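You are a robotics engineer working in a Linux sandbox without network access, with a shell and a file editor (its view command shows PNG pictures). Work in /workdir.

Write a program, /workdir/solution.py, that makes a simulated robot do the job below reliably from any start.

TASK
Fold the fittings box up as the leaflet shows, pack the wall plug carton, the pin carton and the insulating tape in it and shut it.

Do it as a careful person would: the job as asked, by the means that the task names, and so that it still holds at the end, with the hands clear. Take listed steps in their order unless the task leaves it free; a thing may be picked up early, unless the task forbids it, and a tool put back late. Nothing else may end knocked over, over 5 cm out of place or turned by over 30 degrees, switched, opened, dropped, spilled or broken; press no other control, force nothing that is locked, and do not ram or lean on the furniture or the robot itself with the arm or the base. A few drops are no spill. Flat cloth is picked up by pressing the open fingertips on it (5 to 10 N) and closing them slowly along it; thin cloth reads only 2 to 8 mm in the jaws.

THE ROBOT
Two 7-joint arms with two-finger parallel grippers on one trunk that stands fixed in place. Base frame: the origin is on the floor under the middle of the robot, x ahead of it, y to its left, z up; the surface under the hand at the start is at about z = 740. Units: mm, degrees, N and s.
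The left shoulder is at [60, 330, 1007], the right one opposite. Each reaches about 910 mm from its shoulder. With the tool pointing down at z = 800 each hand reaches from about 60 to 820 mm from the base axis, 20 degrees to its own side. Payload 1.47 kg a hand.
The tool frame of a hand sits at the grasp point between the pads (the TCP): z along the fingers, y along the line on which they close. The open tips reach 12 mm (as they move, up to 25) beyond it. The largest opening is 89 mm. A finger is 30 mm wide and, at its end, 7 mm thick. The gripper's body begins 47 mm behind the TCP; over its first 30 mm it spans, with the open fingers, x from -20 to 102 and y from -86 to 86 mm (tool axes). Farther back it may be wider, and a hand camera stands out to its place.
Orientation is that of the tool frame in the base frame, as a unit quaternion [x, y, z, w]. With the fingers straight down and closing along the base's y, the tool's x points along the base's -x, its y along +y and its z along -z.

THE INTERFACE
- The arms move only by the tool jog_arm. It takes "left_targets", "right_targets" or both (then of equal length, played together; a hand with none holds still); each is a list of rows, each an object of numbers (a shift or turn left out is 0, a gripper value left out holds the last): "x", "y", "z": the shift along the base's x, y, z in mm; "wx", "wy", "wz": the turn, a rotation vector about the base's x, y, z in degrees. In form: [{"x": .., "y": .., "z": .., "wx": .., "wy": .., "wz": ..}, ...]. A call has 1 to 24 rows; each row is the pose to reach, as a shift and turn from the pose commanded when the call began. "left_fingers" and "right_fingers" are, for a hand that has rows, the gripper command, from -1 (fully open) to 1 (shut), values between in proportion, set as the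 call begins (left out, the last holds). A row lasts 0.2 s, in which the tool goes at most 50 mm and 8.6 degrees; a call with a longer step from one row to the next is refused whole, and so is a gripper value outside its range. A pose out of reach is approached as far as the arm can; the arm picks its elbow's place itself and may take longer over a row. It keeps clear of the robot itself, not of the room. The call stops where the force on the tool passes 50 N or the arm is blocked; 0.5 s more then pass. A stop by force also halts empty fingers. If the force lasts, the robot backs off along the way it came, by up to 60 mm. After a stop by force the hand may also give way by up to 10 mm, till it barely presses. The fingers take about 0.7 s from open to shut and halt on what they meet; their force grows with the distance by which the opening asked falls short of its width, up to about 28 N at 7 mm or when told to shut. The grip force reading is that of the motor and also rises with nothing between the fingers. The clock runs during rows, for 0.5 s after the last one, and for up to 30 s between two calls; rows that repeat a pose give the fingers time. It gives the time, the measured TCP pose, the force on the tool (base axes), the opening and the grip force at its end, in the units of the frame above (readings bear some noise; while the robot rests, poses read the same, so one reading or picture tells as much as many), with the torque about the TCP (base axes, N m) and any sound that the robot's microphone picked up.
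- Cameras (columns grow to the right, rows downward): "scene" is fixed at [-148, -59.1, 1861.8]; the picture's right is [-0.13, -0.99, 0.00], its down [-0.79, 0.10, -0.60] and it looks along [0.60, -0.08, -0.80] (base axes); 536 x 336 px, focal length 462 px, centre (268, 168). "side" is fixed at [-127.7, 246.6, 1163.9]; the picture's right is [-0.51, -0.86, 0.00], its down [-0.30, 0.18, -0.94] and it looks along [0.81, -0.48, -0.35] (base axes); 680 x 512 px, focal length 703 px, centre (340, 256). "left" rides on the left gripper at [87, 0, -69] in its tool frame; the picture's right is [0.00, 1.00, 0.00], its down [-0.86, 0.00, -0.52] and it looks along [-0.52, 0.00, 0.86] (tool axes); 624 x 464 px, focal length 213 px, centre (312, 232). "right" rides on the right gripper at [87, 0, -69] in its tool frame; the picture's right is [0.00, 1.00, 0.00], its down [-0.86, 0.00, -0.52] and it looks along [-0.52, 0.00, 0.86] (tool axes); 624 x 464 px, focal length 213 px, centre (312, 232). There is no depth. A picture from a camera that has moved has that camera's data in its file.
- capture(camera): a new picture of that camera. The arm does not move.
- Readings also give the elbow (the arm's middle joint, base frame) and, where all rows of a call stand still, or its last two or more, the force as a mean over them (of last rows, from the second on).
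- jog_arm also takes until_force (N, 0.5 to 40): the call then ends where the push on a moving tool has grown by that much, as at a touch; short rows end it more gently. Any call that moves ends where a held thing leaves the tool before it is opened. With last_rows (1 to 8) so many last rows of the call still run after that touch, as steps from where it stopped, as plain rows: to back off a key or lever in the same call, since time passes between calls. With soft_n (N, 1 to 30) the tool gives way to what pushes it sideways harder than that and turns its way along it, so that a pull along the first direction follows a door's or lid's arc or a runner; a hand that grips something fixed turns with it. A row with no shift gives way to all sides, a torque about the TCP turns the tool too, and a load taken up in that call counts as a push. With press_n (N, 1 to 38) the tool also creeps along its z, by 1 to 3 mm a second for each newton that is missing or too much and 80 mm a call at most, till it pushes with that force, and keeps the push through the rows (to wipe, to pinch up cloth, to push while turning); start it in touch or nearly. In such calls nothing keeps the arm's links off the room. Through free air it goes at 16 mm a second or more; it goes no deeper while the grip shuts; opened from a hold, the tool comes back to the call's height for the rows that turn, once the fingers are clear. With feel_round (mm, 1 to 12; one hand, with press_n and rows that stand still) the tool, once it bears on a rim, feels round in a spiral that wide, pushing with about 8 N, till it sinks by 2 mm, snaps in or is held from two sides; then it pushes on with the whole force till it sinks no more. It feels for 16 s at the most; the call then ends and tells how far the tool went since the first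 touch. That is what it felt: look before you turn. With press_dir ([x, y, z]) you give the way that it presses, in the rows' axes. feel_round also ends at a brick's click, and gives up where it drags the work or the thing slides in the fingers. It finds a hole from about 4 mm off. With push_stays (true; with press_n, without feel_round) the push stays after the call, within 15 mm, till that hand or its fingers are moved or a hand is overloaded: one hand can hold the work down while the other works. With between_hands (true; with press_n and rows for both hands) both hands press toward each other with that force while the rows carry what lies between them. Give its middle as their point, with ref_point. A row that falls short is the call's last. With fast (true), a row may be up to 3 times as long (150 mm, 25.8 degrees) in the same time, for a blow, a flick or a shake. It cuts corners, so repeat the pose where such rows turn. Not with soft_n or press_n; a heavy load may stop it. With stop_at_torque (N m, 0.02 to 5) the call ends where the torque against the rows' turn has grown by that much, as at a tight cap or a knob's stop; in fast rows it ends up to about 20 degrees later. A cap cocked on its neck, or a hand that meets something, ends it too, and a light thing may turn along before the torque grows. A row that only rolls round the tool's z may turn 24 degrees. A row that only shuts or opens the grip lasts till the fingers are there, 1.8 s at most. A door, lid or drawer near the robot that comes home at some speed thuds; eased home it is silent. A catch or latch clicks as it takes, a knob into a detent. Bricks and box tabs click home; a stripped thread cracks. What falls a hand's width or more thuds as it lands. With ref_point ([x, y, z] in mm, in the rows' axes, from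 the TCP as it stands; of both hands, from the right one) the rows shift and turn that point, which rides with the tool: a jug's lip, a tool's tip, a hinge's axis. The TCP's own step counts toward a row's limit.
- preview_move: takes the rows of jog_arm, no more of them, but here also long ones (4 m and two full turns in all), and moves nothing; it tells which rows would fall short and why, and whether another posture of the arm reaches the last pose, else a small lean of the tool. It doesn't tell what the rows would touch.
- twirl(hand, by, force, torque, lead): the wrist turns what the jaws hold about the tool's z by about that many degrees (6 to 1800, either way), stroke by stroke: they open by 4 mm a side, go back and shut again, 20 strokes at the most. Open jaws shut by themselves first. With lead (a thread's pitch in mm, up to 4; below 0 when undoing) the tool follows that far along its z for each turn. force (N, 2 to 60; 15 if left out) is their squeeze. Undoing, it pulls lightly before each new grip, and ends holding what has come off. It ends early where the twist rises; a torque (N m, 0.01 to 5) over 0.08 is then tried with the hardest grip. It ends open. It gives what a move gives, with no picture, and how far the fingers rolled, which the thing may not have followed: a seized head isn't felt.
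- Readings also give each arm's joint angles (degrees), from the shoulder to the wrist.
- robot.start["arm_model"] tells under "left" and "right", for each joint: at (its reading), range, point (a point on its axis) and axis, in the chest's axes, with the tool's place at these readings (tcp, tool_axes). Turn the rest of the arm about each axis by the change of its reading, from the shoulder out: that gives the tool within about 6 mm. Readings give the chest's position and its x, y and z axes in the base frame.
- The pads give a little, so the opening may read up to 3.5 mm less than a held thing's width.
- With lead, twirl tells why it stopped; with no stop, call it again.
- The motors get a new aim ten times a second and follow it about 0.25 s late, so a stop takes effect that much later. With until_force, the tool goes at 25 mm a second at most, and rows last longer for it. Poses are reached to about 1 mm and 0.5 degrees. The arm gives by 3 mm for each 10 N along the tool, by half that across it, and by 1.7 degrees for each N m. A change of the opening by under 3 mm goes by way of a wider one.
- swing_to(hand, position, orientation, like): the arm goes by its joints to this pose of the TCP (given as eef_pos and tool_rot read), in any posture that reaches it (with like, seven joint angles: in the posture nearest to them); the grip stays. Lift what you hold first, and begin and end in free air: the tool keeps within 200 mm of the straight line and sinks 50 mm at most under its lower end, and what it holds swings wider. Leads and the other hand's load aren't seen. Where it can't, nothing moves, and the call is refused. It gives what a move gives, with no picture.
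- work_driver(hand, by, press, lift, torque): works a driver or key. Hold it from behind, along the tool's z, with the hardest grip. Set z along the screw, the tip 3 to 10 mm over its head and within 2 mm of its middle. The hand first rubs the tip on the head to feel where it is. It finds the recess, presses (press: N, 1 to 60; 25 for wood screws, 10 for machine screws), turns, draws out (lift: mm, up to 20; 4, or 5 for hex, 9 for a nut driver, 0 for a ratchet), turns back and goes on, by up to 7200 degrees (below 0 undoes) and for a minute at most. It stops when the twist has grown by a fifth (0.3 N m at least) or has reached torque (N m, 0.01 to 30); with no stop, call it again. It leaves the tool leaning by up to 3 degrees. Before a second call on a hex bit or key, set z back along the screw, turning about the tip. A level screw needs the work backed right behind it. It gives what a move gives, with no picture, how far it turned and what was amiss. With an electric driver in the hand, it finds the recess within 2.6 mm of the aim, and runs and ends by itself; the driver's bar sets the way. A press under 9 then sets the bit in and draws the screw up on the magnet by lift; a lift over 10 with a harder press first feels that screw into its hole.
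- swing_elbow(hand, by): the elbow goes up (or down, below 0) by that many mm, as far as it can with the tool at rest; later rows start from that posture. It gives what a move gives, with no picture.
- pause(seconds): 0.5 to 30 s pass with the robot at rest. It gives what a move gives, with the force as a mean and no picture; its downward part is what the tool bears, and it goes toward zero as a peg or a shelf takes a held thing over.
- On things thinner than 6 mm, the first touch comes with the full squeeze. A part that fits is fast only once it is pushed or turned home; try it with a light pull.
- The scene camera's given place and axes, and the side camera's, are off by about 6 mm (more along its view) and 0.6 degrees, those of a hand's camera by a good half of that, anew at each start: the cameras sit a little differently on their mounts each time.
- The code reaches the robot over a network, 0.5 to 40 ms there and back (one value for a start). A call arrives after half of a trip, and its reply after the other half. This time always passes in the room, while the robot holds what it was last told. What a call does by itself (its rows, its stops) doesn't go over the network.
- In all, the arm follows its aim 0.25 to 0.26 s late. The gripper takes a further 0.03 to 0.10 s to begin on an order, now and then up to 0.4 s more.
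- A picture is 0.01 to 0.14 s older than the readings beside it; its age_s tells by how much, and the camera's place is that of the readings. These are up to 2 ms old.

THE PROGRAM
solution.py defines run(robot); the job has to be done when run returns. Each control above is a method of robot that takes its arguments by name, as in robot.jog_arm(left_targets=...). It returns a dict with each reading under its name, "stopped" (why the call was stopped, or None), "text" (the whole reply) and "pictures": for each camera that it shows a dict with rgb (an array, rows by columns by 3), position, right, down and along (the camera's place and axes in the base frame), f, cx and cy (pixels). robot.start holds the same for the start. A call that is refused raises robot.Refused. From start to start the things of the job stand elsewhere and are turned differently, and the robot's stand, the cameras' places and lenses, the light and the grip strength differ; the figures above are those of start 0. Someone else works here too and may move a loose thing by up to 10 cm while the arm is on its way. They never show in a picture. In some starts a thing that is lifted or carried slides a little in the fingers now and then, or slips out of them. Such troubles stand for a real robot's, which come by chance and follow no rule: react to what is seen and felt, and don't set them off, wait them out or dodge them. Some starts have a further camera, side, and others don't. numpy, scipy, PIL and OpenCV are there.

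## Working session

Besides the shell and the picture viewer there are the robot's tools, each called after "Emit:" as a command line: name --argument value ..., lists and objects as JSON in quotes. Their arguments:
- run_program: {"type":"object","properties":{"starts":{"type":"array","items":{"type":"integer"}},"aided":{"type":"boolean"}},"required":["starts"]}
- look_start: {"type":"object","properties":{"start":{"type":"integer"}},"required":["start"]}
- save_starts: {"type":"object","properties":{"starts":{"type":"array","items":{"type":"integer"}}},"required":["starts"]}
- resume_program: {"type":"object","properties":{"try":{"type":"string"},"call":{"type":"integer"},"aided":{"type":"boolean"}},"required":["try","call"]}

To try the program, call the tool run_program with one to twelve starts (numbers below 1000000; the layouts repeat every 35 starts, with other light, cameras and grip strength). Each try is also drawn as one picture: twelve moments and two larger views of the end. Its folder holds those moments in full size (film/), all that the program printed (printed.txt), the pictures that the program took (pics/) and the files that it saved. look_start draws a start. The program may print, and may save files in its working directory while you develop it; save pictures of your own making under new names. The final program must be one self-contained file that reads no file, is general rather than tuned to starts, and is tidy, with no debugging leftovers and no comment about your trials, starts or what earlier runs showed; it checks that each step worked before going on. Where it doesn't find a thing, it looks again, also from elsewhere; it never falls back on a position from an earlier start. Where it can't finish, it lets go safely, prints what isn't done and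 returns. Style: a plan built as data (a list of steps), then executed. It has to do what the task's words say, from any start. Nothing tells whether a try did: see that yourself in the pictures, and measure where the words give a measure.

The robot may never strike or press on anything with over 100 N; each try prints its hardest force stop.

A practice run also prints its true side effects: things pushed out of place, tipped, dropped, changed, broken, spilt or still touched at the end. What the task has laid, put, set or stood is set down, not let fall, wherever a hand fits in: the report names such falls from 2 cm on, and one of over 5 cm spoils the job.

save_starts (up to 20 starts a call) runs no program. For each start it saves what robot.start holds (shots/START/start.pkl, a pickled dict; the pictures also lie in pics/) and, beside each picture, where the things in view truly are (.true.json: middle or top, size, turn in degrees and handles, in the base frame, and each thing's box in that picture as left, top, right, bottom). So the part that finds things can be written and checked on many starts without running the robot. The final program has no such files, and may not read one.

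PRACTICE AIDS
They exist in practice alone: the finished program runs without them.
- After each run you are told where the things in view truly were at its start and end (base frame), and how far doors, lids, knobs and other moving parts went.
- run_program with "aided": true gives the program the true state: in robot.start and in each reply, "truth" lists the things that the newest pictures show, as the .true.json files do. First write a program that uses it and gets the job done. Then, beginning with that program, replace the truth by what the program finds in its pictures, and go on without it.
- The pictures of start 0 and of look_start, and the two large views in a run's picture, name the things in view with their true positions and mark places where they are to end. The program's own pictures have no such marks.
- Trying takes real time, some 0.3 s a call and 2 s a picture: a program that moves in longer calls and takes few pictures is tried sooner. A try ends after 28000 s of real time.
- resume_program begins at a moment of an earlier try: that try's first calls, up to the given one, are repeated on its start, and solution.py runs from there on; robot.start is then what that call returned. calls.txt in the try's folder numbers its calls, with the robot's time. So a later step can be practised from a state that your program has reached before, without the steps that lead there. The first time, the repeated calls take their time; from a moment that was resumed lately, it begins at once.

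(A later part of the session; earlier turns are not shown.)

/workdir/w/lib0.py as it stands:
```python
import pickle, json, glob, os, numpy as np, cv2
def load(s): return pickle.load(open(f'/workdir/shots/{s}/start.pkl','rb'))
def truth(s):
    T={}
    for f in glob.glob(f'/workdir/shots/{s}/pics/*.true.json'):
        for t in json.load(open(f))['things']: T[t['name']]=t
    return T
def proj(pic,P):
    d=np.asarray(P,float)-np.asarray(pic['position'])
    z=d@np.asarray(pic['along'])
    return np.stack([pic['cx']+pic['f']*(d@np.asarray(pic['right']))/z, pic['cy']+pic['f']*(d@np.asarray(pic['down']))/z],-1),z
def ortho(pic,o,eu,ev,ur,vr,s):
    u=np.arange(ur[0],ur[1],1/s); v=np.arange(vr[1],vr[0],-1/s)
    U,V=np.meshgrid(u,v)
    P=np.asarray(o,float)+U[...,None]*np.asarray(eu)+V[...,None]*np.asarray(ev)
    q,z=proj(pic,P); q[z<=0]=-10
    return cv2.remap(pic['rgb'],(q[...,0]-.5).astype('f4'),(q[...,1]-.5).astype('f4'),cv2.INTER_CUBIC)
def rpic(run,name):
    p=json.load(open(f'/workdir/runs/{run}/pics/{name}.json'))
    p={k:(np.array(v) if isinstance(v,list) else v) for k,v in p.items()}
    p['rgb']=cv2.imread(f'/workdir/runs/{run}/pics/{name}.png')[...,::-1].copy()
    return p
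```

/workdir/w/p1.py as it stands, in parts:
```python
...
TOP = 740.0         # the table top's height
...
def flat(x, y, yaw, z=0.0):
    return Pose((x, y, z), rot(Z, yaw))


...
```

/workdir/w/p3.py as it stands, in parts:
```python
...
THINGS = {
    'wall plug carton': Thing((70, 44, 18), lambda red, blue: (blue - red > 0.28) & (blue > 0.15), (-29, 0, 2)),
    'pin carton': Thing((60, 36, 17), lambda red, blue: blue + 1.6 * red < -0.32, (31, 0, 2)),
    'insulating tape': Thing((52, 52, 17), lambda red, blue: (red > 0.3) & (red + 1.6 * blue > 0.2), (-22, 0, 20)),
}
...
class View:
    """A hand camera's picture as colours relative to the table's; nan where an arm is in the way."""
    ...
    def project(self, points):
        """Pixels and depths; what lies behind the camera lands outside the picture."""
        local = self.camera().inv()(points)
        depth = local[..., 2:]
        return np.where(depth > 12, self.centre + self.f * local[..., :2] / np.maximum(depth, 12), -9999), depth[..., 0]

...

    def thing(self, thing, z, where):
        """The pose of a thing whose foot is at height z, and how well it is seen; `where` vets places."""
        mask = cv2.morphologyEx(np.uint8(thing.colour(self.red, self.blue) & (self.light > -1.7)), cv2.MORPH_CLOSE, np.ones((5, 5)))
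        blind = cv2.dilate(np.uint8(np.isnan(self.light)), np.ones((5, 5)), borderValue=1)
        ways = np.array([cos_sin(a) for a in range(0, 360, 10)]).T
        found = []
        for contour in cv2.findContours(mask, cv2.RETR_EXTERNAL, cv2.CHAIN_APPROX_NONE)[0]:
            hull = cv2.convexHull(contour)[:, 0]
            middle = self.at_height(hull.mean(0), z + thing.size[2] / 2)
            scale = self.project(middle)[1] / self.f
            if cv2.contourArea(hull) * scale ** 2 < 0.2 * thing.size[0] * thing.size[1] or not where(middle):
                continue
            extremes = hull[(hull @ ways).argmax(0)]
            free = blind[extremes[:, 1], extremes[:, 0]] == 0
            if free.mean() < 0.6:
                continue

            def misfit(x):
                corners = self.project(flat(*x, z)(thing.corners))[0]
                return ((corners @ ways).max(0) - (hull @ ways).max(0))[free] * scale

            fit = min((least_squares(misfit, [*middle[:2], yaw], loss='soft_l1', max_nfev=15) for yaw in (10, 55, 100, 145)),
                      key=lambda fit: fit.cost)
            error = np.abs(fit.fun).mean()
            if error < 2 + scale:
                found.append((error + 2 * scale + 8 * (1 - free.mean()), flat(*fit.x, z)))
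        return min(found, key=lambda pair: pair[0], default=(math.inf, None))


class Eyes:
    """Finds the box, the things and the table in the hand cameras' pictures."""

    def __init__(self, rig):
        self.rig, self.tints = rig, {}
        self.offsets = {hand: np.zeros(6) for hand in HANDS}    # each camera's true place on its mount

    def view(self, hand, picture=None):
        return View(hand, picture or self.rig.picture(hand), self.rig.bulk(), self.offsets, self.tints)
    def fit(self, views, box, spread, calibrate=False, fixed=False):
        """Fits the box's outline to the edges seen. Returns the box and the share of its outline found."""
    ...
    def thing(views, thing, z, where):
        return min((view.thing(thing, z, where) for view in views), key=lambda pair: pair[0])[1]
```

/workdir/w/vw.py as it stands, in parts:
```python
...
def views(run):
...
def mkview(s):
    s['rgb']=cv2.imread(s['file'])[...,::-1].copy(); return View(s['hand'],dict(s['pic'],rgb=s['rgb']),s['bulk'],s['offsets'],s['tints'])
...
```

```bash
cd /workdir/w && sed -n 380,731p p4.py
```

```text
                self.park(name, areas)

    # ---- folding the tray

    def slide_to_edge(self):
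        """Presses on the blank and slides it till its front hangs over the table's edge."""
        rig, goal, gain = self.rig, self.edge * flat(0, 18, 0), 1.0
        hand = self.nearer(self.box.pose.p)
        self.rest(OTHER[hand])
        grips = [tip((0, 35, 0), lean(0, 0, bearing), 50) for bearing in (-90, 0, 90, 180)]
        press = min(grips, key=lambda grip: rig.ease(hand, [self.on_box(grip) + 230 * Z, self.on_box(grip), goal * grip]))
        rig.enter(hand, [self.on_box(press) + 230 * Z, self.on_box(press), goal * press])
        rig.grip(hand, 50)
        self.see([hand], others=0.5)
        for _ in range(8):
            start, off = self.box.pose, goal.inv() * self.box.pose
            if abs(off.p[0]) < 20 and abs(off.p[1]) < 5 and abs(off.yaw) < 5:
                return
            end = mix(start, goal, gain)
            rig.go(hand, start * press + 14 * Z)
            rig.go(hand, [start * press + -5 * Z] * 2, step=7)
            rig.go(hand, end * press + -5 * Z, step=10, turn=3)
            rig.go(hand, [end * press + 30 * Z, goal * press + 230 * Z])
            self.see([hand], others=0.5)
            if gap(start, end)[0] > 20:
                gain = float(np.clip(0.92 * gap(start, end)[0] / (gap(start, self.box.pose)[0] + 1), 1, 1.6))
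        raise Failed('the blank does not slide')

    def holds_card(self, hand, thickness=2):
        return abs(self.rig.width(hand) - thickness) < 0.55 * thickness

    def pinch(self, hand, thickness=2):
        self.rig.grip(hand, 0)
        if not self.holds_card(hand, thickness):
            raise Failed(f'the {hand} hand missed the card')

    def grip_floor(self):
        """The right hand pinches the floor and the front wall together, while the left one watches."""
        rig = self.rig
        for _ in range(3):
            self.rest('right')
            rig.enter('left', [self.lookout('left', self.box.pose(-20, 40, 0), distance=350, tilt=35)])
            rig.grip('left', 0)
            way = self.floor_way(self.box.pose, self.edge)
            rig.enter('right', way)
            rig.grip('right', 26)
            self.see(['left'], others=0.5)
            off = self.edge.inv() * self.box.pose
            if abs(off.p[0]) < 35 and abs(off.p[1] - 18) < 8 and abs(off.yaw) < 8:
                way = self.floor_way(self.box.pose, self.edge)
                rig.go('right', way[1])
                rig.go('right', way[2], step=15)
                self.pinch('right')
                return
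            self.slide_to_edge()
        raise Failed('the blank does not stay at the edge')

    def fold_back_wall(self):
        """Bends the back wall far past upright against the table's edge, so that it stays up."""
        rig = self.rig
        there, push, back = edge_ways(self.edge)
        for _ in range(2):
            try:
                rig.go('right', there, step=25)
                for pose in push:
                    rig.go('right', pose, step=8)
                    if np.linalg.norm(rig.force('right')) > 10:
                        break
                rig.wait(5)
            finally:
                rig.move({'right': push[0]}, step=10)
                rig.go('right', back, step=15)
            self.box = Box(self.edge * flat(0, 20, 0), {'back': 76})
            if self.see(['left'], back=15)['back'] > 64:
                return
        raise Failed('the back wall does not stay up')

    def raise_front_wall(self):
        """The right hand takes the front wall alone, turns it upright and keeps hold of it."""
        way = front_way(self.box.pose, self.folding)
        self.rig.grip('right', 16)
        self.rig.go('right', way[0], step=15)
        self.pinch('right')
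        self.rig.enter('left', self.ears_way(self.folding, 'left', 130))
        self.rig.go('right', way[1:])
        self.box.folds.update(front=88, back=71)
        self.settle(self.folding)
        if not self.holds_card('right'):
            raise Failed('the front wall slipped out')

    @staticmethod
    def ears_way(place, hand, height=0):
        way = [SIDE_VIEW + vec(-height / 2, 0, height)] + EARS_WAY + (NUDGE[:4] if hand == 'left' else [])
        return [place * pose for pose in for_side(way, hand)]

    def fold_ears(self, hand):
        """Folds both ears of a side in. On the left the back wall is then nudged forward."""
        rig, ears = self.rig, {f'{hand} back ear': ear_ways(True), f'{hand} front ear': ear_ways(False)}
        if hand == 'right':
            rig.enter(hand, self.ears_way(self.box.pose, hand, 40))
        rig.go(hand, self.on_box(SIDE_VIEW, hand), 0)
        self.see(back=8)
        for _ in range(3):
            for name, (there, out) in ears.items():
                rig.go(hand, self.on_box(there, hand), step=20)
                rig.wait(4)
                rig.go(hand, self.on_box(out, hand), step=20)
                self.box.folds[name] = 94
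            if hand == 'left':
                rig.go(hand, self.on_box(NUDGE), step=25)
                self.box.folds['back'] = 77
            rig.go(hand, self.on_box(SIDE_VIEW, hand))
            self.see(back=8)
            ears = {name: way for name, way in ears.items() if self.eyes.crease(self.views, self.box, name, (94, 50, 25, 0)) < 90}
            if not ears:
                return
        raise Failed(f'the {hand} ears do not stay in')

    def hold_ears(self):
        """The left hand pinches the tips of both left ears, which holds the front and the back wall upright."""
        rig = self.rig
        rig.enter('left', self.on_box(PINCH_WAY))
        rig.go('left', self.on_box(EARS_GRIP + 50 * Z), 24)
        rig.go('left', self.on_box(EARS_GRIP), step=20)
        self.pinch('left')
        rig.go('left', self.on_box([ears_pitched(angle) for angle in (0, 10, 20, 30, 38)]), turn=4)
        rig.let_go('right', 25)
        rig.go('right', rig.aimed['right'] + 110 * Z)
        rig.go('left', rig.aimed['left'] + 3 * Z)
        rig.go('right', rig.aimed['right'] + self.box.pose.R @ vec(80, -60, 40))
        self.box.folds.update({'back': 88, 'left back ear': 90, 'left front ear': 90})
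        if not self.holds_card('left'):
            raise Failed('the ears slipped out')

    def roll_wall(self, hand):
        """Lifts a side flap, rolls it over the ears and presses the ridge till its tabs click home."""
        rig, holder = self.rig, OTHER[hand]

        def go(*way, width=None, **options):
            rig.go(hand, self.on_box(way, hand), width, **options)

        ahead = [self.closing * sided(WALL_GRIP, hand)] if hand == 'right' else []
        rig.enter(hand, self.on_box(ROLL_WAY, hand) + ahead)
        rig.grip(hand, 0)
        self.see()
        held, clicks = rig.aimed[holder], rig.clicks
        tilt = about(vec(-81 * SIDE[hand], 0, 0), Y, -9 * SIDE[hand])
        rig.both({holder: self.box.pose * tilt * self.box.pose.inv() * held, hand: self.on_box(under_flap(-215, 12, 52), hand)}, turn=4)
        go(under_flap(-176, 12, 52), step=20)
        rig.both({holder: held, hand: self.on_box(under_flap(-168, 28, 52), hand)}, turn=4)
        go(under_flap(-150, 50, 50), under_flap(-128, 66, 45), step=15)
        go(under_flap(-122, 66, 45, 40), width=40)
        go(under_flap(-90, 66, 45, 40), step=15)
        go(outside_wall(-84.5, 33, 45, 40), step=15)
        go(outside_wall(-83, 28, 30, 40), outside_wall(-83, 22, 15, 40), outside_wall(-83, 14, 0, 40), step=10, turn=5)
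        for across in (-78, -80, -76):
            go(outside_wall(-82.5, 12, 0, 20), width=20)
            rig.grip(hand, 20)
            go(outside_wall(-82, 12, 0, 7), width=0)
            rig.grip(hand, 0)
            rig.grip(hand, 20)
            go(outside_wall(-88, 70, 0, 20))
            go(outside_wall(across, 62, 0, 0), width=0)
            go(outside_wall(across, 46, 0, 0), step=5)
            go(outside_wall(across, 66, 0, 0))
            if rig.clicks > clicks:
                self.box.folds.update({f'{hand} {name}': 90 for name in ('outer', 'ridge', 'inner')})
                return
            go(outside_wall(-88, 66, 0, 40), width=40)
            go(outside_wall(-88, 14, 0, 40), step=15)
        raise Failed(f'the {hand} wall does not lock')

    def grip_wall(self):
        self.rig.go('right', self.on_box(WALL_GRIP + 45 * Z, 'right'), 24)
        self.rig.go('right', self.on_box(WALL_GRIP, 'right'), step=20)
        self.pinch('right', 6.5)

    def hold_wall(self):
        """The right hand takes the box over by its finished wall."""
        self.grip_wall()
        self.rig.let_go('left', 24)
        self.rig.go('left', [self.rig.aimed['left'] + self.box.pose.R @ shift for shift in (vec(0, 0, 110), vec(-80, -30, 140))])
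        self.box.folds.update(front=86, back=86)

    def leave(self, hand):
        """Takes a hand up and off to its own side of the box."""
        local = self.box.pose.inv() * self.rig.aimed[hand]
        height = max(local.p[2], 110)
        self.rig.go(hand, self.on_box([raised(local, height), Pose((230 * SIDE[hand], min(local.p[1], -10), max(height, 190)), local.R)]))

    def set_tray(self):
        """Slides the tray, held by its right wall, to where it is packed and shut, and lets go of it."""
        self.leave('left')
        self.rig.go('right', self.closing * self.box.pose.inv() * self.rig.aimed['right'], step=20)
        self.settle(self.closing)
        self.rig.let_go('right', 18)
        self.leave('right')
        self.see()

    # ---- packing and shutting

    def route_into_box(self, name, grasp):
        """A thing's poses on its way round the open lid and down into its place."""
        box, thing = self.box.pose, THINGS[name]
        end = Pose(box(thing.slot), box.R @ UPRIGHT @ grasp.R.T)
        u, v = box.inv()(self.things[name].p)[:2]
        corners = [(np.copysign(max(abs(u), 220), u), v), (np.copysign(220, u), -10)] if v > -10 else [(u, v)]
        route = [Pose(box(*corner, 72), end.R) for corner in corners + [thing.slot[:2]]]
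        route[0] = mix(Pose(route[0].p, self.things[name].R), route[0], 1 / len(corners))
        return route + [end + 20 * Z, end]

    def pack(self, name):
        """Sets a thing down in the tray, after fetching it nearer if an upright hand cannot take it."""
        rig, thing = self.rig, THINGS[name]
        for _ in range(7):
            if self.in_box(self.things[name].p):
                del self.things[name]
                return
            self.rest(OTHER[self.nearer(self.things[name].p)])
            options = [(cost + rig.ease(hand, [place * grasp for place in [self.things[name]] + self.route_into_box(name, grasp)]), hand, grasp, width)
                       for cost, hand, grasp, width in self.grasps(name, self.things[name], True)]
            cost, hand, grasp, width = min(options, key=lambda option: option[0], default=(math.inf, None, None, None))
            if cost > 80:
                self.park(name, [(self.box.pose, TRAY_AREA), (self.things[name], [((0, 0), (0, 0))])])
                continue
            self.rest(OTHER[hand])
            if self.carry(name, hand, grasp, width, lambda: self.route_into_box(name, grasp), 8):
                rig.go(hand, self.on_box(Pose((0, -15, 190), UPRIGHT)), 60)
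                self.see([hand])
                seen = self.eyes.thing(self.views, thing, TOP + thing.slot[2], self.in_box)
                self.leave(hand)
                if not seen:
                    self.find(name)
        raise Failed(f'the {name} could not be packed')

    def fold_wing(self, hand):
        """One hand pinches the upright lid while the other pushes a wing round, far past square."""
        rig, holder, name = self.rig, OTHER[hand], f'{hand} wing'
        rig.enter(holder, self.on_box([LID_GRIP + 110 * Z, LID_GRIP], holder) + (self.on_box(TUCK_WAY[::3]) if holder == 'right' else []))
        rig.grip(holder, 60)
        rig.enter(hand, self.on_box(WING_OUT[-1:] + WING_IN[::2], hand))
        rig.grip(hand, 0)
        self.see()
        rig.go(holder, self.on_box(LID_GRIP + 90 * Z, holder))
        rig.go(holder, self.on_box(LID_GRIP, holder), step=25)
        self.pinch(holder)
        for _ in range(3):
            rig.go(hand, self.on_box(WING_IN, hand), step=20)
            rig.wait(4)
            rig.go(hand, self.on_box(WING_OUT, hand), step=20)
            self.box.folds[name] = 96
            self.see()
            if self.eyes.crease(self.views, self.box, name, (96, 60, 30, 0)) > 90:
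                break
        else:
            raise Failed(f'the {name} does not stay in')
        if holder == 'left':
            rig.let_go(holder, 30)
            rig.go(holder, [rig.aimed[holder] + self.box.pose.R @ shift for shift in (vec(0, 0, 100), vec(-200, -30, 100))])
            rig.go(hand, rig.aimed[hand] + 40 * Z)

    def fold_tuck(self):
        """The left fingers go behind the box as a stop; the right ones bend the tuck over."""
        rig = self.rig
        rig.enter('left', self.on_box(BACKSTOP))
        rig.go('left', self.on_box(BACKSTOP[:-1]), 0)
        rig.go('left', self.on_box(BACKSTOP[-1]), step=10)
        rig.let_go('right', 16)
        rig.go('right', self.on_box(TUCK_WAY[0]))
        self.pinch('right')
        rig.go('right', self.on_box(TUCK_WAY[1:]))
        rig.wait(4)
        rig.go('right', self.on_box([tuck_bent(85), tuck_bent(62)]))
        rig.let_go('right', 20)
        off = rig.aimed['right'] * Pose((0, 0, -55))
        rig.go('right', [off, off + self.box.pose.R @ vec(0, -25, 60)])
        self.box.folds['tuck'] = 61

    def shut_lid(self):
        """One fingertip draws the lid down with the tuck curled in; the other pushes it home."""
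        rig, above = self.rig, SWING_LID[0] + 90 * Z
        rig.enter('right', self.on_box([above] + SWING_LID[::5] + PUSH_LID[-1:]))
        rig.grip('right', 36)
        for _ in range(3):
            rig.go('right', self.on_box(SWING_LID[0] + 50 * Z))
            rig.go('right', self.on_box(SWING_LID), step=10)
            rig.go('right', self.on_box(PUSH_LID), step=10, turn=4)
            rig.wait(4)
            rig.go('right', rig.aimed['right'] + 80 * Z, step=15)
            rig.go('right', self.on_box(above))
            self.box.folds.update(lid=93, tuck=85)
            self.see()
            if self.eyes.crease(self.views, self.box, 'lid', (93, 70, 55, 40, 20)) > 90:
                return
        raise Failed('the lid does not stay shut')

    def clear_hands(self):
        self.rig.go('left', self.on_box(BACKSTOP[-2::-1]), step=25)
        self.rest(*HANDS)

    def give_up(self):
        """Sets down what the hands hold, opens them a little and draws them back."""
        rig = self.rig
        for hand in HANDS:
            rig.aimed[hand] = rig.at(hand)
            holding = rig.last[hand + '_gripper_force'] > 5
            if holding and rig.width(hand) > 25:
                rig.move({hand: Pose((*rig.aimed[hand].p[:2], TOP + 25), rig.aimed[hand].R)}, step=8, until_force=3)
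            if holding:
                rig.let_go(hand, min(rig.width(hand) + 16, WIDE))
            if rig.aimed[hand].p[2] < TOP + 230:
                back = rig.aimed[hand] * Pose((0, 0, -90))
                rig.move({hand: [back, raised(back, TOP + 250)]}, step=20)


PLAN = [
    ('find the box and the things', Job.survey),
    ('choose where to work', Job.choose_places),
    ('make room', Job.make_room),
    ('slide the blank to the edge', Job.slide_to_edge),
    ('grip the blank', Job.grip_floor),
    ('fold the back wall up', Job.fold_back_wall),
    ('fold the front wall up', Job.raise_front_wall),
    ('fold the left ears in', Job.fold_ears, 'left'),
    ('hold the walls by the left ears', Job.hold_ears),
    ('fold the right ears in', Job.fold_ears, 'right'),
    ('roll the right wall', Job.roll_wall, 'right'),
    ('hold the right wall', Job.hold_wall),
    ('roll the left wall', Job.roll_wall, 'left'),
    ('set the tray down', Job.set_tray),
    ('pack the wall plug carton', Job.pack, 'wall plug carton'),
    ('pack the pin carton', Job.pack, 'pin carton'),
    ('pack the insulating tape', Job.pack, 'insulating tape'),
    ('fold the right wing in', Job.fold_wing, 'right'),
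    ('fold the left wing in', Job.fold_wing, 'left'),
    ('fold the tuck', Job.fold_tuck),
    ('shut the lid', Job.shut_lid),
    ('take the hands away', Job.clear_hands),
]


def run(robot):
    job = Job(robot)
    for done, (title, step, *arguments) in enumerate(PLAN):
        try:
            step(job, *arguments)
        except (Failed, robot.Refused) as trouble:
            print(f'Could not {title}: {trouble}.')
            print('Not done:', '; '.join(entry[0] for entry in PLAN[done:]))
            job.give_up()
            return
    print('The box is folded, packed and shut.')
```

```bash
cd /workdir/w && cat dev2.py mk.sh vw.py; cat ../runs/042/log.txt | tail -80; python3 vw.py 042 211,224,228,231
```

```text
# ================================================================ dev harness (never in the final program)
import pickle, time, traceback
np.set_printoptions(precision=1, suppress=True, linewidth=200)
LOG = open('log.txt', 'w')
def say(*a): print(*a, file=LOG, flush=True)
class DevRig(Rig):
    n = 0
    def __init__(self, robot):
        super().__init__(robot); self.T = {}; self.note(robot.start)
    def note(self, rep):
        for t in rep.get('truth') or []: self.T[t['name'].replace('fittings box ', '')] = dict(t, t=self.last['time'])
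    def call(self, control, **a):
        self.n += 1
        try: rep = super().call(control, **a)
        except self.robot.Refused as e: say('   REFUSED', control, str(e)[:200]); raise
        self.note(rep)
        if rep.get('stopped') and 'as much as was asked' not in rep['stopped']: say(f'   [{self.n}] stopped:', rep['stopped'][:90], self.width('left'), self.width('right'))
        for l in rep.get('text', '').split('\n'):
            if l.startswith('heard'): say(f'   [{self.n}]', l[:80])
        if control != 'capture':
            print(self.n, control, f"{self.last['time']:.0f}", self.state(), *(f"{h[0]}: {self.at(h).p.round()} F{self.force(h).round()} w{self.width(h)} {self.J(h)}" for h in HANDS), file=FULL, flush=True)
            for h in HANDS:
                if np.linalg.norm(self.force(h)) > 22: say(f'   [{self.n}] force', h, self.force(h))
        if control == 'swing_to' and np.abs(np.array(a['like']) - self.last[a['hand'] + '_joint angles']).max() > 12: say('   swing wanted', np.round(a['like']), 'got', self.J(a['hand']))
        return rep
    def best_posture(self, hand, way):
        q, c = super().best_posture(hand, way)
        if c[0] > 70: say('   posture', hand, np.round(np.degrees(q[0])), 'cost', round(c[0]))
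        return q, c
    def J(self, h): return np.round(self.last[h + '_joint angles']).astype(int)
    def true_box(self):
        t = self.T.get('fittings box'); return t and flat(*t['centre'][:2], t['yaw'], TOP)
    def state(self):
        sh = lambda n: ''.join(w[0] for w in n.replace('wing', 'G').split()).upper()
        done = self.clicks > 1
        s = ' '.join(f"{sh(n)}={t['now']:.0f}" + ('' if t['t'] == self.last['time'] else '?') for n, t in sorted(self.T.items()) if abs(t.get('now', 0)) > 2.5 and not (done and ('ear' in n or n.count(' ') > 1 and 'wing' not in n)))
        t = self.T.get('fittings box')
        if t and JOB and JOB[0].box: s += f" | {np.round(JOB[0].box.pose.inv()(t['centre'])).astype(int)} {wrapped(t['yaw'] - JOB[0].box.pose.yaw):.0f} tilt {t['tilt']}"
        return s
FULL = open('full.txt', 'w'); JOB = []
class DevEyes(Eyes):
    def fit(self, views, box, spread, **k):
        r = super().fit(views, box, spread, **k); self.found = r[1]; return r
    def view(self, hand, picture=None):
        picture = picture or self.rig.picture(hand)
        pickle.dump(dict(hand=hand, pic={k: v for k, v in picture.items() if k != 'rgb'}, bulk=self.rig.bulk(), offsets=self.offsets, tints=self.tints, T=self.rig.T, now=self.rig.last['time'],
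                         box=JOB[0].box and (JOB[0].box.pose.p, JOB[0].box.pose.R, JOB[0].box.folds)), open(f'view_{self.rig.n:03d}_{hand}.pkl', 'wb'))
        return super().view(hand, picture)
    def crease(self, views, box, name, angles):
        a = Eyes.crease(views, box, name, angles)
        say('   crease', name, a, [round(sum(v.support(box.pose, Box(box.pose, box.folds | {name: x}).rims()) for v in views)) for x in angles]); return a
Rig, Eyes0, Eyes = DevRig, Eyes, DevEyes
DevEyes.crease = lambda self, views, box, name, angles: (lambda a: (say('   crease', name, a, [round(sum(v.support(box.pose, Box(box.pose, box.folds | {name: x}).rims()) for v in views)) for x in angles]), a)[1])(Eyes0.crease(views, box, name, angles))
class DevJob(Job):
    def see(self, *a, **k):
        before = self.box.pose; folds = super().see(*a, **k)
        say(f'   see [{self.rig.n}] found {self.eyes.found:.2f} moved {(before.inv() * self.box.pose).p[:2]} {wrapped(self.box.pose.yaw - before.yaw):.1f} fw {folds["front"]:.0f} bw {folds["back"]:.0f} lid {folds["lid"]:.0f} :', self.rig.state())
        return folds
    def err(self, name):
        t = self.rig.T.get(name); p = self.things.get(name)
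        return f"{name[:4]} {(p.p - t['centre'])[:2]} {0 if THINGS[name].round else wrapped(2 * (p.yaw - t['yaw'])) / 2:.0f} z{t['centre'][2] - TOP:.0f} t{t['tilt']}" if t and p else ''
    def survey(self):
        super().survey(); say('   offsets', *[o.round(2).tolist() for o in self.eyes.offsets.values()], 'table', self.table.p[:2], round(self.table.yaw, 2), 'leaflet', self.table.inv()(self.rig.solids['leaflet'][0].p)[:2], *map(self.err, THINGS))
    def choose_places(self):
        super().choose_places(); say('   W', self.folding.p[:2], round(self.folding.yaw), 'C', self.closing.p[:2], round(self.closing.yaw), 'edge', self.table.inv()(self.edge.p)[0].round())
    def find(self, name):
        say('   find', name); super().find(name); say('   found', self.err(name))
    def carry(self, name, hand, grasp, width, route, play):
        a = self.table.inv()(self.things[name].p)[:2].round(); r = super().carry(name, hand, grasp, width, route, play)
        say(f'   carry [{self.rig.n}]', hand, 'tilt', round(math.degrees(math.acos(-grasp.R[2, 2]))), round(grasp.yaw), a, '->', self.table.inv()(self.things[name].p)[:2].round(), r, self.err(name)); return r
def plain(v):
    if isinstance(v, Pose): return ('#pose', v.p, v.R)
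    if isinstance(v, Box): return ('#box', plain(v.pose), v.folds)
    if isinstance(v, dict): return {k: plain(x) for k, x in v.items()}
    if isinstance(v, (tuple, list)): return type(v)(map(plain, v))
    return v
def rich(v):
    if isinstance(v, tuple) and v and isinstance(v[0], str): return Pose(*v[1:]) if v[0] == '#pose' else Box(rich(v[1]), v[2])
    if isinstance(v, dict): return {k: rich(x) for k, x in v.items()}
    if isinstance(v, (tuple, list)): return type(v)(map(rich, v))
    return v
def run(robot):
    if RESUME:
        st = rich(pickle.load(open(f'/workdir/runs/{RESUME}/state_{FIRST}.pkl', 'rb')))
        class Again:
            Refused = robot.Refused
            start = {**st['rig']['last'], 'arm_model': st['model'], **robot.start}
            def __getattr__(s, k): return getattr(robot, k)
        job = DevJob(Again()); vars(job).update(st['job']); vars(job.rig).update(st['rig']); vars(job.eyes).update(st['eyes'])
    else: job = DevJob(robot)
    JOB.append(job); g = job.rig; t0 = time.time()
    for i, (title, step, *a) in list(enumerate(PLAN))[FIRST:LAST + 1] + [(LAST + 1, (None, None))]:
        pickle.dump(plain(dict(model=g.robot.start['arm_model'], job={k: v for k, v in vars(job).items() if k not in ('rig', 'eyes', 'views')}, eyes=dict(tints=job.eyes.tints, offsets=job.eyes.offsets),
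                               rig={**{k: v for k, v in vars(g).items() if k not in ('robot', 'arm')}, 'last': {k: v for k, v in g.last.items() if k != 'pictures'}})), open(f'state_{i}.pkl', 'wb'))
        if not title: break
        say(f'== {i} {title} [{g.n}] t={g.last["time"]:.0f} real={time.time() - t0:.0f}', g.state())
        try: getattr(job, step.__name__)(*a)
        except (Failed, robot.Refused) as e:
            say('FAILED', e, g.J('left'), g.J('right'), g.state()); print(f'FAILED {i} {title} [{g.n}]: {e}')
            if GIVE_UP: job.give_up()
            return
        except Exception: say(traceback.format_exc()); print('CRASH', i, traceback.format_exc()[-300:]); return
    say('END', g.state(), f'real={time.time() - t0:.0f}'); print('END', g.state())
#!/bin/bash
# mk.sh final | mk.sh [LAST [RUN FIRST]]
cd /workdir
cat w/p1.py w/p2.py w/p3.py w/p4.py > solution.py
if [ "$1" != final ]; then
L=${1:-$(python3 -c "import solution;print(len(solution.PLAN)-1)")}
if [ -n "$2" ]; then R=$(basename runs/$2_*)
 echo "RESUME, FIRST, LAST, GIVE_UP = '$R', $3, $L, False" >> solution.py; python3 -c "import pickle;print('$R','call',pickle.load(open('runs/$R/state_$3.pkl','rb'))['rig']['n'] if $3 else 0)"
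else echo "RESUME, FIRST, LAST, GIVE_UP = None, 0, $L, False" >> solution.py; fi
cat w/dev2.py >> solution.py; fi
python3 -m py_compile solution.py
# offline access to the views of a dev run
import sys,glob,pickle,os
exec(open('/workdir/w/t1.py').read().split("if __name__")[0])
def views(run):
    d=glob.glob(f'/workdir/runs/{run}_*')[0]; fs=sorted(glob.glob(d+'/view_*.pkl')); out=[]
    import json
    pics=[(f,json.load(open(f))) for f in sorted(glob.glob(d+'/pics/*t.json'))]
    for f in fs:
        s=pickle.load(open(f,'rb')); s['n']=int(f.split('view_')[1][:3])
        m=[p for p,j in pics if p.endswith(s['hand']+'.json') and np.linalg.norm(np.array(j['position'])-s['pic']['position'])<.3]
        k=sum(1 for o in out if o['hand']==s['hand'] and np.linalg.norm(o['pic']['position']-s['pic']['position'])<.3)
        if m: s['file']=m[min(k,len(m)-1)][:-4]+'png'; out.append(s)
    return out
def mkview(s):
    s['rgb']=cv2.imread(s['file'])[...,::-1].copy(); return View(s['hand'],dict(s['pic'],rgb=s['rgb']),s['bulk'],s['offsets'],s['tints'])
def mkbox(s): return s['box'] and Box(Pose(*s['box'][:2]),s['box'][2])
def sheet(ims,w=520):
    ims=[cv2.resize(i,(w,w*464//624),interpolation=cv2.INTER_AREA) for i in ims]; n=2 if len(ims) in(2,4) else min(3,len(ims))
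    while len(ims)%n: ims.append(ims[0]*0)
    cv2.imwrite('/workdir/w/a.png',np.vstack([np.hstack(ims[i:i+n]) for i in range(0,len(ims),n)])[...,::-1])
if __name__=='__main__':
    V=views(sys.argv[1])
    if len(sys.argv)<3: print(*[f"{s['n']}{s['hand'][0]}" for s in V]); sys.exit()
    ims=[]
    for s in V:
        if str(s['n']) in sys.argv[2].split(','):
            v=mkview(s); th=[(t,v.thing(t,TOP,lambda p:True)[1]) for t in THINGS.values()]
            im=draw(v,s['rgb'],mkbox(s),th); cv2.putText(im,f"{s['n']}{s['hand'][0]}",(5,20),0,.7,(255,255,0),2); ims.append(im)
    sheet(ims)cat: ../runs/042/log.txt: No such file or directory
```

View /workdir/w/a.png

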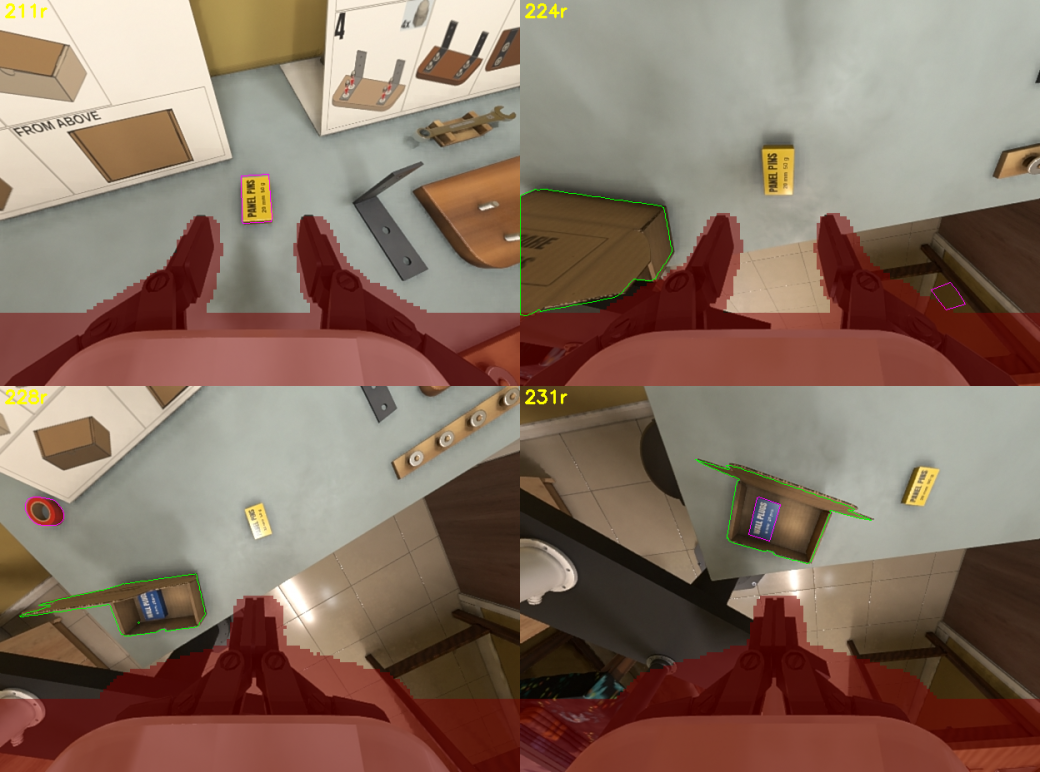

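```bash
cd /workdir/w && cat ../runs/042_*/log.txt | cut -c1-220; cat t1.py; cat m4.py
```

```text
== 0 find the box and the things [0] t=0 real=0 
   offsets [5.79, 0.98, 3.43, -0.1, -0.03, 0.14] [3.56, -0.82, 1.41, -0.08, -0.09, 0.31] table [249.9  13.7] -45.03 leaflet [140. 375.] wall [ 1.1 -0.6] 2 z9 t0 pin  [ 0.5 -1.9] -3 z8 t0 insu [-0.   0.1] 0 z8 t0
== 1 choose where to work [15] t=28 real=26  | [0 1 1] 0 tilt 0
   W [450. -30.] -80 C [450. -30.] -70 edge 340.0
== 2 make room [15] t=28 real=64  | [0 1 1] 0 tilt 0
   carry [27] left tilt 42 180 [123. 263.] -> [ 80. 480.] True wall [0.  0.4] 0 z9 t0
   carry [40] left tilt 0 90 [ 45. 381.] -> [100. 380.] True insu [-0.6  0.6] 0 z8 t0
== 3 slide the blank to the edge [41] t=98 real=116  | [0 1 1] 0 tilt 0
   see [46] found 0.90 moved [ 0.3 -0.8] 0.0 fw -0 bw -0 lid -0 :  | [-1  2  1] 0 tilt 0
   [50] stopped: stopped in row 3 (right hand): the held thing left the tool; the commanded pose is now the 71.4 50.3
   see [54] found 0.88 moved [ 26.4 -61.7] 4.9 fw -0 bw -0 lid -0 :  | [-1  1  1] 0 tilt 0
   [58] stopped: stopped in row 3 (right hand): the held thing left the tool; the commanded pose is now the 71.4 50.3
   see [62] found 0.85 moved [ 6.4 -7.1] 0.9 fw -0 bw -0 lid -0 :  | [0 2 1] -1 tilt 0
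   [66] stopped: stopped in row 3 (right hand): the held thing left the tool; the commanded pose is now the 71.4 50.4
   see [70] found 0.88 moved [ 3.  -2.5] 0.3 fw -0 bw -0 lid -0 :  | [0 1 1] 0 tilt 0
== 4 grip the blank [70] t=136 real=150  | [0 1 1] 0 tilt 0
   see [77] found 0.97 moved [0.3 1.4] 0.1 fw 0 bw 0 lid 0 :  | [0 0 1] 0 tilt 0
== 5 fold the back wall up [80] t=150 real=161  | [0 0 2] 0 tilt 0
   see [88] found 0.97 moved [-1.4 -0.1] 0.2 fw -0 bw 78 lid 1 : BW=78 | [0 0 1] -0 tilt 0
== 6 fold the front wall up [88] t=166 real=184 BW=78 | [0 0 1] -0 tilt 0
== 7 fold the left ears in [93] t=178 real=204 BW=75 FW=89 | [1 0 1] 0 tilt 0
   see [97] found 0.83 moved [-2.6 -1.1] -0.1 fw 88 bw 75 lid -0 : BW=75 FW=90 | [3 1 1] 0 tilt 0
   see [108] found 0.82 moved [-0.3 -0.4] 0.0 fw 86 bw 79 lid -1 : BW=78 FW=90 LBE=94? LFE=94 | [3 1 1] 0 tilt 0
   crease left back ear 94 [29430, 29430, 29360, 29206]
   crease left front ear 94 [29430, 29430, 29430, 29429]
== 8 hold the walls by the left ears [108] t=210 real=263 BW=78 FW=90 LBE=94? LFE=94 | [3 1 1] 0 tilt 0
== 9 fold the right ears in [117] t=227 real=297 BW=90 FW=90 LBE=90 LFE=90 L=-10 | [ 1 -6  2] 0 tilt 1
   see [122] found 0.83 moved [ 0.4 -7. ] 0.0 fw 87 bw 87 lid -6 : BW=90 FW=90 LBE=90 LFE=90 L=-10 | [0 1 2] 0 tilt 1
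   see [132] found 0.88 moved [-0.9 -0.3] -0.1 fw 84 bw 87 lid -6 : BW=89 FW=89 LBE=90 LFE=90 L=-11 RBE=100? RFE=93? | [1 1 1] 0 tilt 0
   crease right back ear 94 [22759, 22759, 22726, 22549]
   crease right front ear 94 [22759, 22759, 22759, 22758]
== 10 roll the right wall [132] t=256 real=344 BW=89 FW=89 LBE=90 LFE=90 L=-11 RBE=100? RFE=93? | [1 1 1] 0 tilt 0
   see [137] found 0.77 moved [-0.4  0.4] 0.3 fw 85 bw 86 lid -5 : BW=89 FW=89 LBE=90 LFE=90 L=-11 RBE=100 RFE=93? | [1 1 1] -0 tilt 0
   [153] heard: click
== 11 hold the right wall [154] t=280 real=388 BW=89? FW=89? LBE=90 LFE=90 L=-11? RBE=89 RFE=89 RIW=83 ROW=90 RWT=97 | [2 0 1] -0 tilt 0
== 12 roll the left wall [159] t=287 real=401 BW=87 FW=88 LBE=90? LFE=90? RBE=89 RFE=89 RIW=85 ROW=90 RWT=96 | [-1 -1  1] -0 tilt 0
   see [164] found 0.74 moved [-2.7 -1.8] -0.1 fw 86 bw 85 lid 1 : BW=87 FW=88 LBE=90? LFE=90? RBE=89 RFE=89 RIW=85 ROW=90 RWT=96 | [2 1 1] -0 tilt 0
   [180] heard: click
== 13 set the tray down [181] t=310 real=440 BW=87? FW=88? | [3 2 1] -0 tilt 0
   see [188] found 0.74 moved [3.  0.9] 0.3 fw 88 bw 85 lid 1 : BW=87? FW=88? | [0 1 1] -0 tilt 0
== 14 pack the wall plug carton [188] t=316 real=449 BW=87? FW=88? | [0 1 1] -0 tilt 0
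   posture left [ -47.   56.   88.   80.  -56.   94. -167.] cost 88
   carry [202] left tilt 0 0 [ 80. 480.] -> [149. 122.] True wall [0.8 0.7] 0 z11 t0
   see [205] found 0.96 moved [-1.9  0.7] -0.2 fw 87 bw 87 lid -1 : BW=86 FW=88 | [2 0 1] -0 tilt 0
== 15 pack the pin carton [206] t=345 real=477 BW=86 FW=88 | [2 0 1] -0 tilt 0
   carry [219] right tilt 55 0 [587. 299.] -> [440. 140.] True pin  [1.  2.4] -0 z8 t0
   find pin carton
FAILED the pin carton is not to be found [-149   35  145  132  -19   78    5] [ -6  17   3 114  -4   7   3] BW=86? FW=88? | [2 0 1] -0 tilt 0
import sys,time,pickle
for _f in ('p1','p2','p3'): exec(open(f'/workdir/w/{_f}.py').read())
from lib0 import load,truth
np.set_printoptions(precision=1,suppress=True,linewidth=200)
class R:
    def __init__(s,n): s.start=load(n)
def draw(view,rgb,box,things=(),table=None):
    im=rgb.copy(); im[np.isnan(view.card)]//=2; im[np.isnan(view.card),0]+=60
    if box:
        cv2.drawContours(im,cv2.findContours(view.silhouette(box.pose,box.rims()),cv2.RETR_LIST,1)[0],-1,(0,255,0))
    for th,p in things:
        if p: cv2.polylines(im,[cv2.convexHull(np.int32(view.project(p(th.corners))[0]))],True,(255,0,255))
    if table:
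        for a in table: 
            q,z=view.project(a); cv2.polylines(im,[np.int32(q[z>50])],False,(255,255,0))
    return im
if __name__=='__main__':
  ims=[]
  for n in map(int,sys.argv[1:]):
    r=R(n); g=Rig(r); e=Eyes(g); t0=time.time(); V=[e.view(h,r.start['pictures'][h]) for h in HANDS]
    b=e.blank(V); T=truth(n); t=T['fittings box']; t1=time.time()
    if b is None: print(n,'no blank'); continue
    Tb=e.table(V,b.pose); L=e.stand(V,Tb); out=[]; th=[]
    for k,x in THINGS.items():
        p=e.thing(V,x,TOP,lambda p:box_distance(Tb.inv()(p)[:2],vec(0,0),vec(900,580))<20); th.append((x,p))
        out.append('----' if p is None else f"{np.linalg.norm((p.p-T[k]['centre'])[:2]):.0f}/{0 if x.round else (p.yaw-T[k]['yaw']+90)%180-90:.0f}")
    print(n,(b.pose.p-t['centre'])[:2],round(wrapped(b.pose.yaw-t['yaw']),1),round(e.fit(V,b,{'others':.5})[1],2),'T',Tb.p[:2],round(Tb.yaw,1),'L',L,*out,f'{t1-t0:.1f} {time.time()-t1:.1f}s',flush=True)
    ln=lambda a,b_: Tb(np.linspace(a,b_,30))
    ims.append(np.hstack([draw(v,r.start['pictures'][v.hand]['rgb'],b,th,[ln((0,0,0),(900,0,0)),ln((0,0,0),(0,580,0))]+([ln((*L,0),(L[0]+420,L[1],0))] if L is not None else [])) for v in V]))
  cv2.imwrite('a.png',np.vstack(ims[:2])[...,::-1])
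# kinematic mock of the whole job with perfect sight
import sys,time,builtins
exec(open('/workdir/w/mock.py').read())
for _f in ('p3','p4'): exec(open(f'/workdir/w/{_f}.py').read())
class MockJob(Job):
    def survey(s):
        st=load(s.n); V=[s.eyes.view(h,st['pictures'][h]) for h in HANDS]; s.box=Box(s.eyes.blank(V).pose); s.note_room(V); s.M.T=s.table
        l=s.table.inv()(s.rig.solids['leaflet'][0].p)
        if l[0]>170: s.eyes.stand=lambda *a:vec(140,395); s.note_room(V)
        for k in THINGS: t=truth(s.n)[k]; s.things[k]=flat(*t['centre'][:2],t['yaw'],TOP)
        s.rest('left')
        for hand in ('right','left'):
            for how in ((-65,310),(65,240)): s.rig.enter(hand,[s.lookout(hand,s.box.pose(0,40,0),*how)])
            s.rest(hand)
        s.eyes.view=lambda *a:None; s.eyes.crease=lambda v,b,n,a:a[0]
        s.eyes.thing=lambda v,th,z,w:s.things[[k for k in THINGS if THINGS[k] is th][0]]
    def see(s,hands=HANDS,**k):
        if s.step=='slide_to_edge':
            s.k=getattr(s,'k',0)+1
            if s.k>1: s.box.pose=s.edge*flat(0,18,0)
        s.rig.clicks+=0; s.settle(s.box.pose); return s.box.folds
    def holds_card(s,*a): return True
    def park(s,name,areas):
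        a=s.things[name]; super().park(name,areas); print('     park',name,*[np.round(s.table.inv()(p.p)[:2]) for p in (a,s.things[name])])
    def carry(s,name,hand,grasp,width,route,play):
        s.rig.hold=width; r=super().carry(name,hand,grasp,width,route,play); s.rig.hold=None
        tilt=math.degrees(math.acos(-grasp.R[2,2]))
        if tilt>1 or VERB: print('     carry',name,hand,round(tilt),round(grasp.yaw),width)
        return r
class MockRig(Rig):
    hold=None
    def width(s,h): return max(s.hold or 0,super().width(h))
    def call(s,c,**a): s.clicks+=1; return super().call(c,**a)
    def best_posture(s,h,way):
        q,c=super().best_posture(h,way)
        if c[0]>60: print('     posture',h,np.round(np.degrees(q[0])),'cost',round(c[0]))
        return q,c
def report(s,tag):
    lim={'arms':15,'leaf':20,'wall':25,'tab':10,'base':10,'reach':12,'dq':-40,'swingz':20}
    bad={k:round(v) for k,v in s.worst.items() if v<lim.get(k,lim.get(k[1:],8))}; s.reset()
    if bad or VERB: print(f'  {tag:28s} t={s.t:.0f}',bad,*[np.round(np.degrees(s.q[h])).astype(int) for h in HANDS])
VERB='-v' in sys.argv; Rig0=Rig; Rig=MockRig
for n in [int(a) for a in sys.argv[1:] if a!='-v']:
    M=Mock(n); j=MockJob(M); j.n=n; j.M=M; t0=time.time()
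    for title,f,*a in PLAN:
        j.step=f.__name__; t1=time.time()
        try: getattr(j,f.__name__)(*a)
        except Failed as e: print('  FAILED',title,e); report(M,title); break
        if j.step=='choose_places': print('start',n,'W',j.folding.p[:2],round(j.folding.yaw),'C',j.closing.p[:2],round(j.closing.yaw),'edge',round(j.table.inv()(j.edge.p)[0]),f'{time.time()-t1:.0f}s')
        report(M,title)
    print(f'  total sim {M.t:.0f} cpu {time.time()-t0:.0f}',flush=True)
```

```bash
cd /workdir/w && cat > t2.py <<'EOF'
exec(open('/workdir/w/vw.py').read().split("if __name__=='__main__':\n    V=views")[0])
V=views('042'); ims=[]
for s in V:
    if s['n'] in (211,224,228,231):
        v=mkview(s); t=s['T']['pin carton']; th=THINGS['pin carton']; P=flat(*t['centre'][:2],t['yaw'],TOP)
        px=v.project(P(th.corners))[0]; m=np.zeros(v.red.shape,np.uint8); cv2.fillConvexPoly(m,cv2.convexHull(np.int32(px)),1); m=cv2.erode(m,np.ones((3,3)))>0
        print(s['n'],*[np.percentile(a[m],(5,25,50,75,95)).round(2).tolist() for a in (v.red,v.blue,v.light)],np.percentile(s['rgb'][m],75,axis=0))
        c=px.mean(0).astype(int); ims.append(cv2.resize(s['rgb'][c[1]-45:c[1]+45,c[0]-45:c[0]+45],(270,270),interpolation=cv2.INTER_NEAREST))
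cv2.imwrite('a.png',np.hstack(ims)[...,::-1])
EOF
python3 t2.py; ls ../shots | tr '\n' ' '
```

```text
211 [0.12, 0.17, 0.18, 0.19, 0.22] [-1.41, -1.26, -1.15, -0.93, -0.46] [-0.64, -0.23, 0.11, 0.17, 0.2] [225. 187.  58.]
224 [0.13, 0.18, 0.19, 0.2, 0.24] [-1.21, -1.01, -0.87, -0.67, -0.34] [-0.73, -0.31, 0.03, 0.14, 0.22] [222. 182.  72.]
228 [-0.0, 0.03, 0.08, 0.11, 0.13] [-0.65, -0.49, -0.35, -0.16, 0.04] [0.05, 0.27, 0.35, 0.4, 0.48] [255. 238. 177.]
231 [0.09, 0.11, 0.13, 0.15, 0.22] [-1.12, -0.69, -0.57, -0.41, -0.21] [-0.75, -0.13, 0.18, 0.3, 0.34] [250. 216. 110.]
0 1 10 11 12 13 14 15 16 17 18 19 2 20 21 22 23 24 25 26 27 28 29 3 30 31 32 33 34 4 5 6 7 8 9 
```

View /workdir/w/a.png

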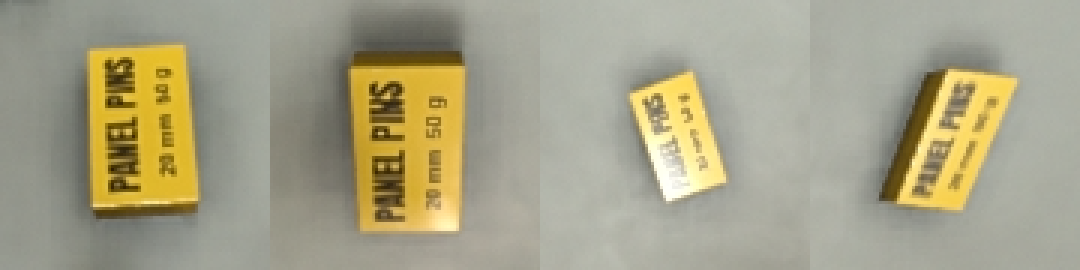

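```bash
cd /workdir/w && cat > t2.py <<'EOF'
exec(open('/workdir/w/vw.py').read().split("if __name__=='__main__':\n    V=views")[0])
V=views('042'); ims=[]
for s in V:
    if s['n'] in (211,224,228,231):
        v=mkview(s); t=s['T']['pin carton']; th=THINGS['pin carton']; P=flat(*t['centre'][:2],t['yaw'],TOP)
        px=v.project(P(th.corners))[0]; c=px.mean(0).astype(int); cr=lambda a:cv2.resize(a[c[1]-45:c[1]+45,c[0]-45:c[0]+45],(270,270),interpolation=cv2.INTER_NEAREST)
        m=np.uint8(th.colour(v.red,v.blue)&(v.light>-1.7))*255
        m2=np.uint8((v.blue+1.6*v.red<-0.1)&(v.light>-2.5))*255
        im=s['rgb'].copy(); cv2.polylines(im,[cv2.convexHull(np.int32(px))],True,(255,0,255))
        ims.append(np.vstack([cr(im),cr(np.dstack([m,m2,m]))]))
cv2.imwrite('a.png',np.hstack(ims)[...,::-1])
EOF
python3 t2.py
```

```text
(no output)
```

View /workdir/w/a.png

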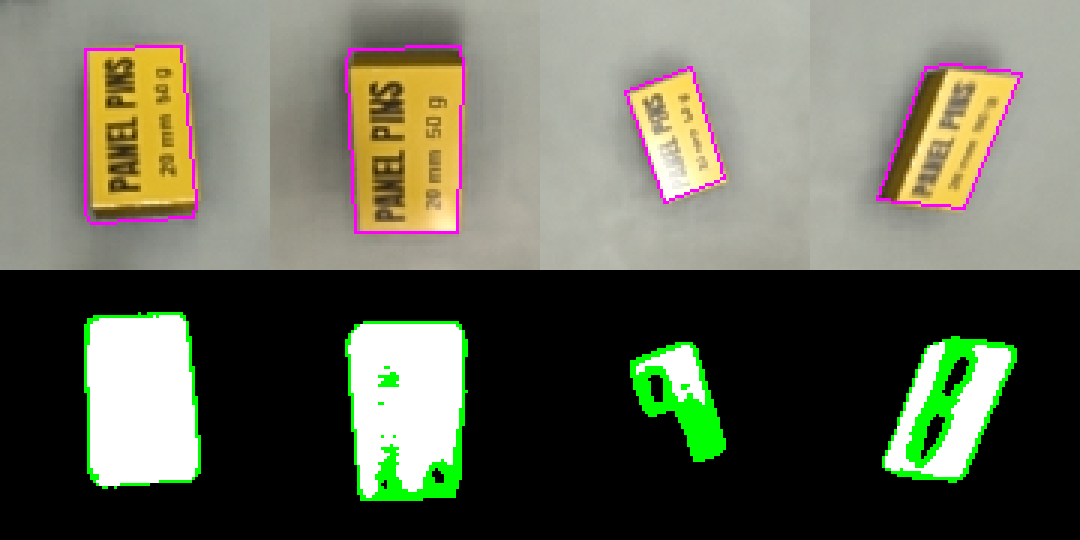

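```bash
cd /workdir/w && cat > t2.py <<'EOF'
src=open('/workdir/w/vw.py').read().split("if __name__=='__main__':\n    V=views")[0]
exec(src)
import inspect,textwrap
s3=open('p3.py').read(); body=s3[s3.index('    def thing(self, thing, z, where)'):s3.index('class Eyes')].replace("            if error < 2 + scale:","            print('  cand',middle,round(float(scale),2),free.mean(),round(error,2),fit.x,fit.nfev,fit.fun)\n            if error < 2 + scale:")
exec(textwrap.dedent(body)); View.thing=thing
V=views('042')
for s in V:
    if s['n'] in (211,224,231):
        v=mkview(s); t=s['T']['pin carton']; print(s['n'],t['centre'],t['yaw'],t['size']); v.thing(THINGS['pin carton'],TOP,lambda p:np.linalg.norm(p-t['centre'])<100)
EOF
python3 t2.py
```

```text
211 [876.0, -188.0, 748.0] 31.0 [60.0, 36.0, 17.0]
  cand [ 877.5 -188.5  748.5] 1.08 1.0 1.94 [ 879.1 -187.    31.1] 12 [0.6 0.7 1.3 1.5 1.7 1.7 1.5 1.3 1.  0.4 0.8 1.1 1.5 1.7 1.8 1.7 1.4 1.  0.2 1.9 2.5 3.  3.5 3.7 3.6 3.2 2.5 2.3 2.7 3.  3.3 3.4 3.1 2.5 1.8 1.1]
224 [659.0, -201.0, 748.0] 31.0 [60.0, 36.0, 17.0]
  cand [ 655.5 -197.9  748.5] 1.02 1.0 3.89 [ 657.3 -201.7   30.5] 15 [ 1.6  4.8  7.2  9.4 11.3 12.9 12.1 10.3  8.2  3.7  4.3  4.8  5.1  5.3  5.2  4.8  4.   2.9  0.7  1.   1.3  1.8  2.2  2.2  1.8  1.2  0.7  0.1  0.5  0.9  1.3  1.6  1.6  1.4  1.   1. ]
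231 [659.0, -201.0, 748.0] 31.0 [60.0, 36.0, 17.0]
  cand [ 663.2 -196.9  748.5] 1.52 1.0 3.99 [ 656.6 -200.5   37.6] 12 [ 2.1  0.5  0.8  4.8  4.9  4.8  4.3  3.7  3.   2.4  5.3  6.2  6.8  6.8  6.6  6.1  5.5  4.7  3.8  2.   5.5  6.3  5.7  4.7  3.4  2.  -0.1 -0.3  3.3  3.8  4.2  4.4  4.3  3.9  3.4  2.8]
```

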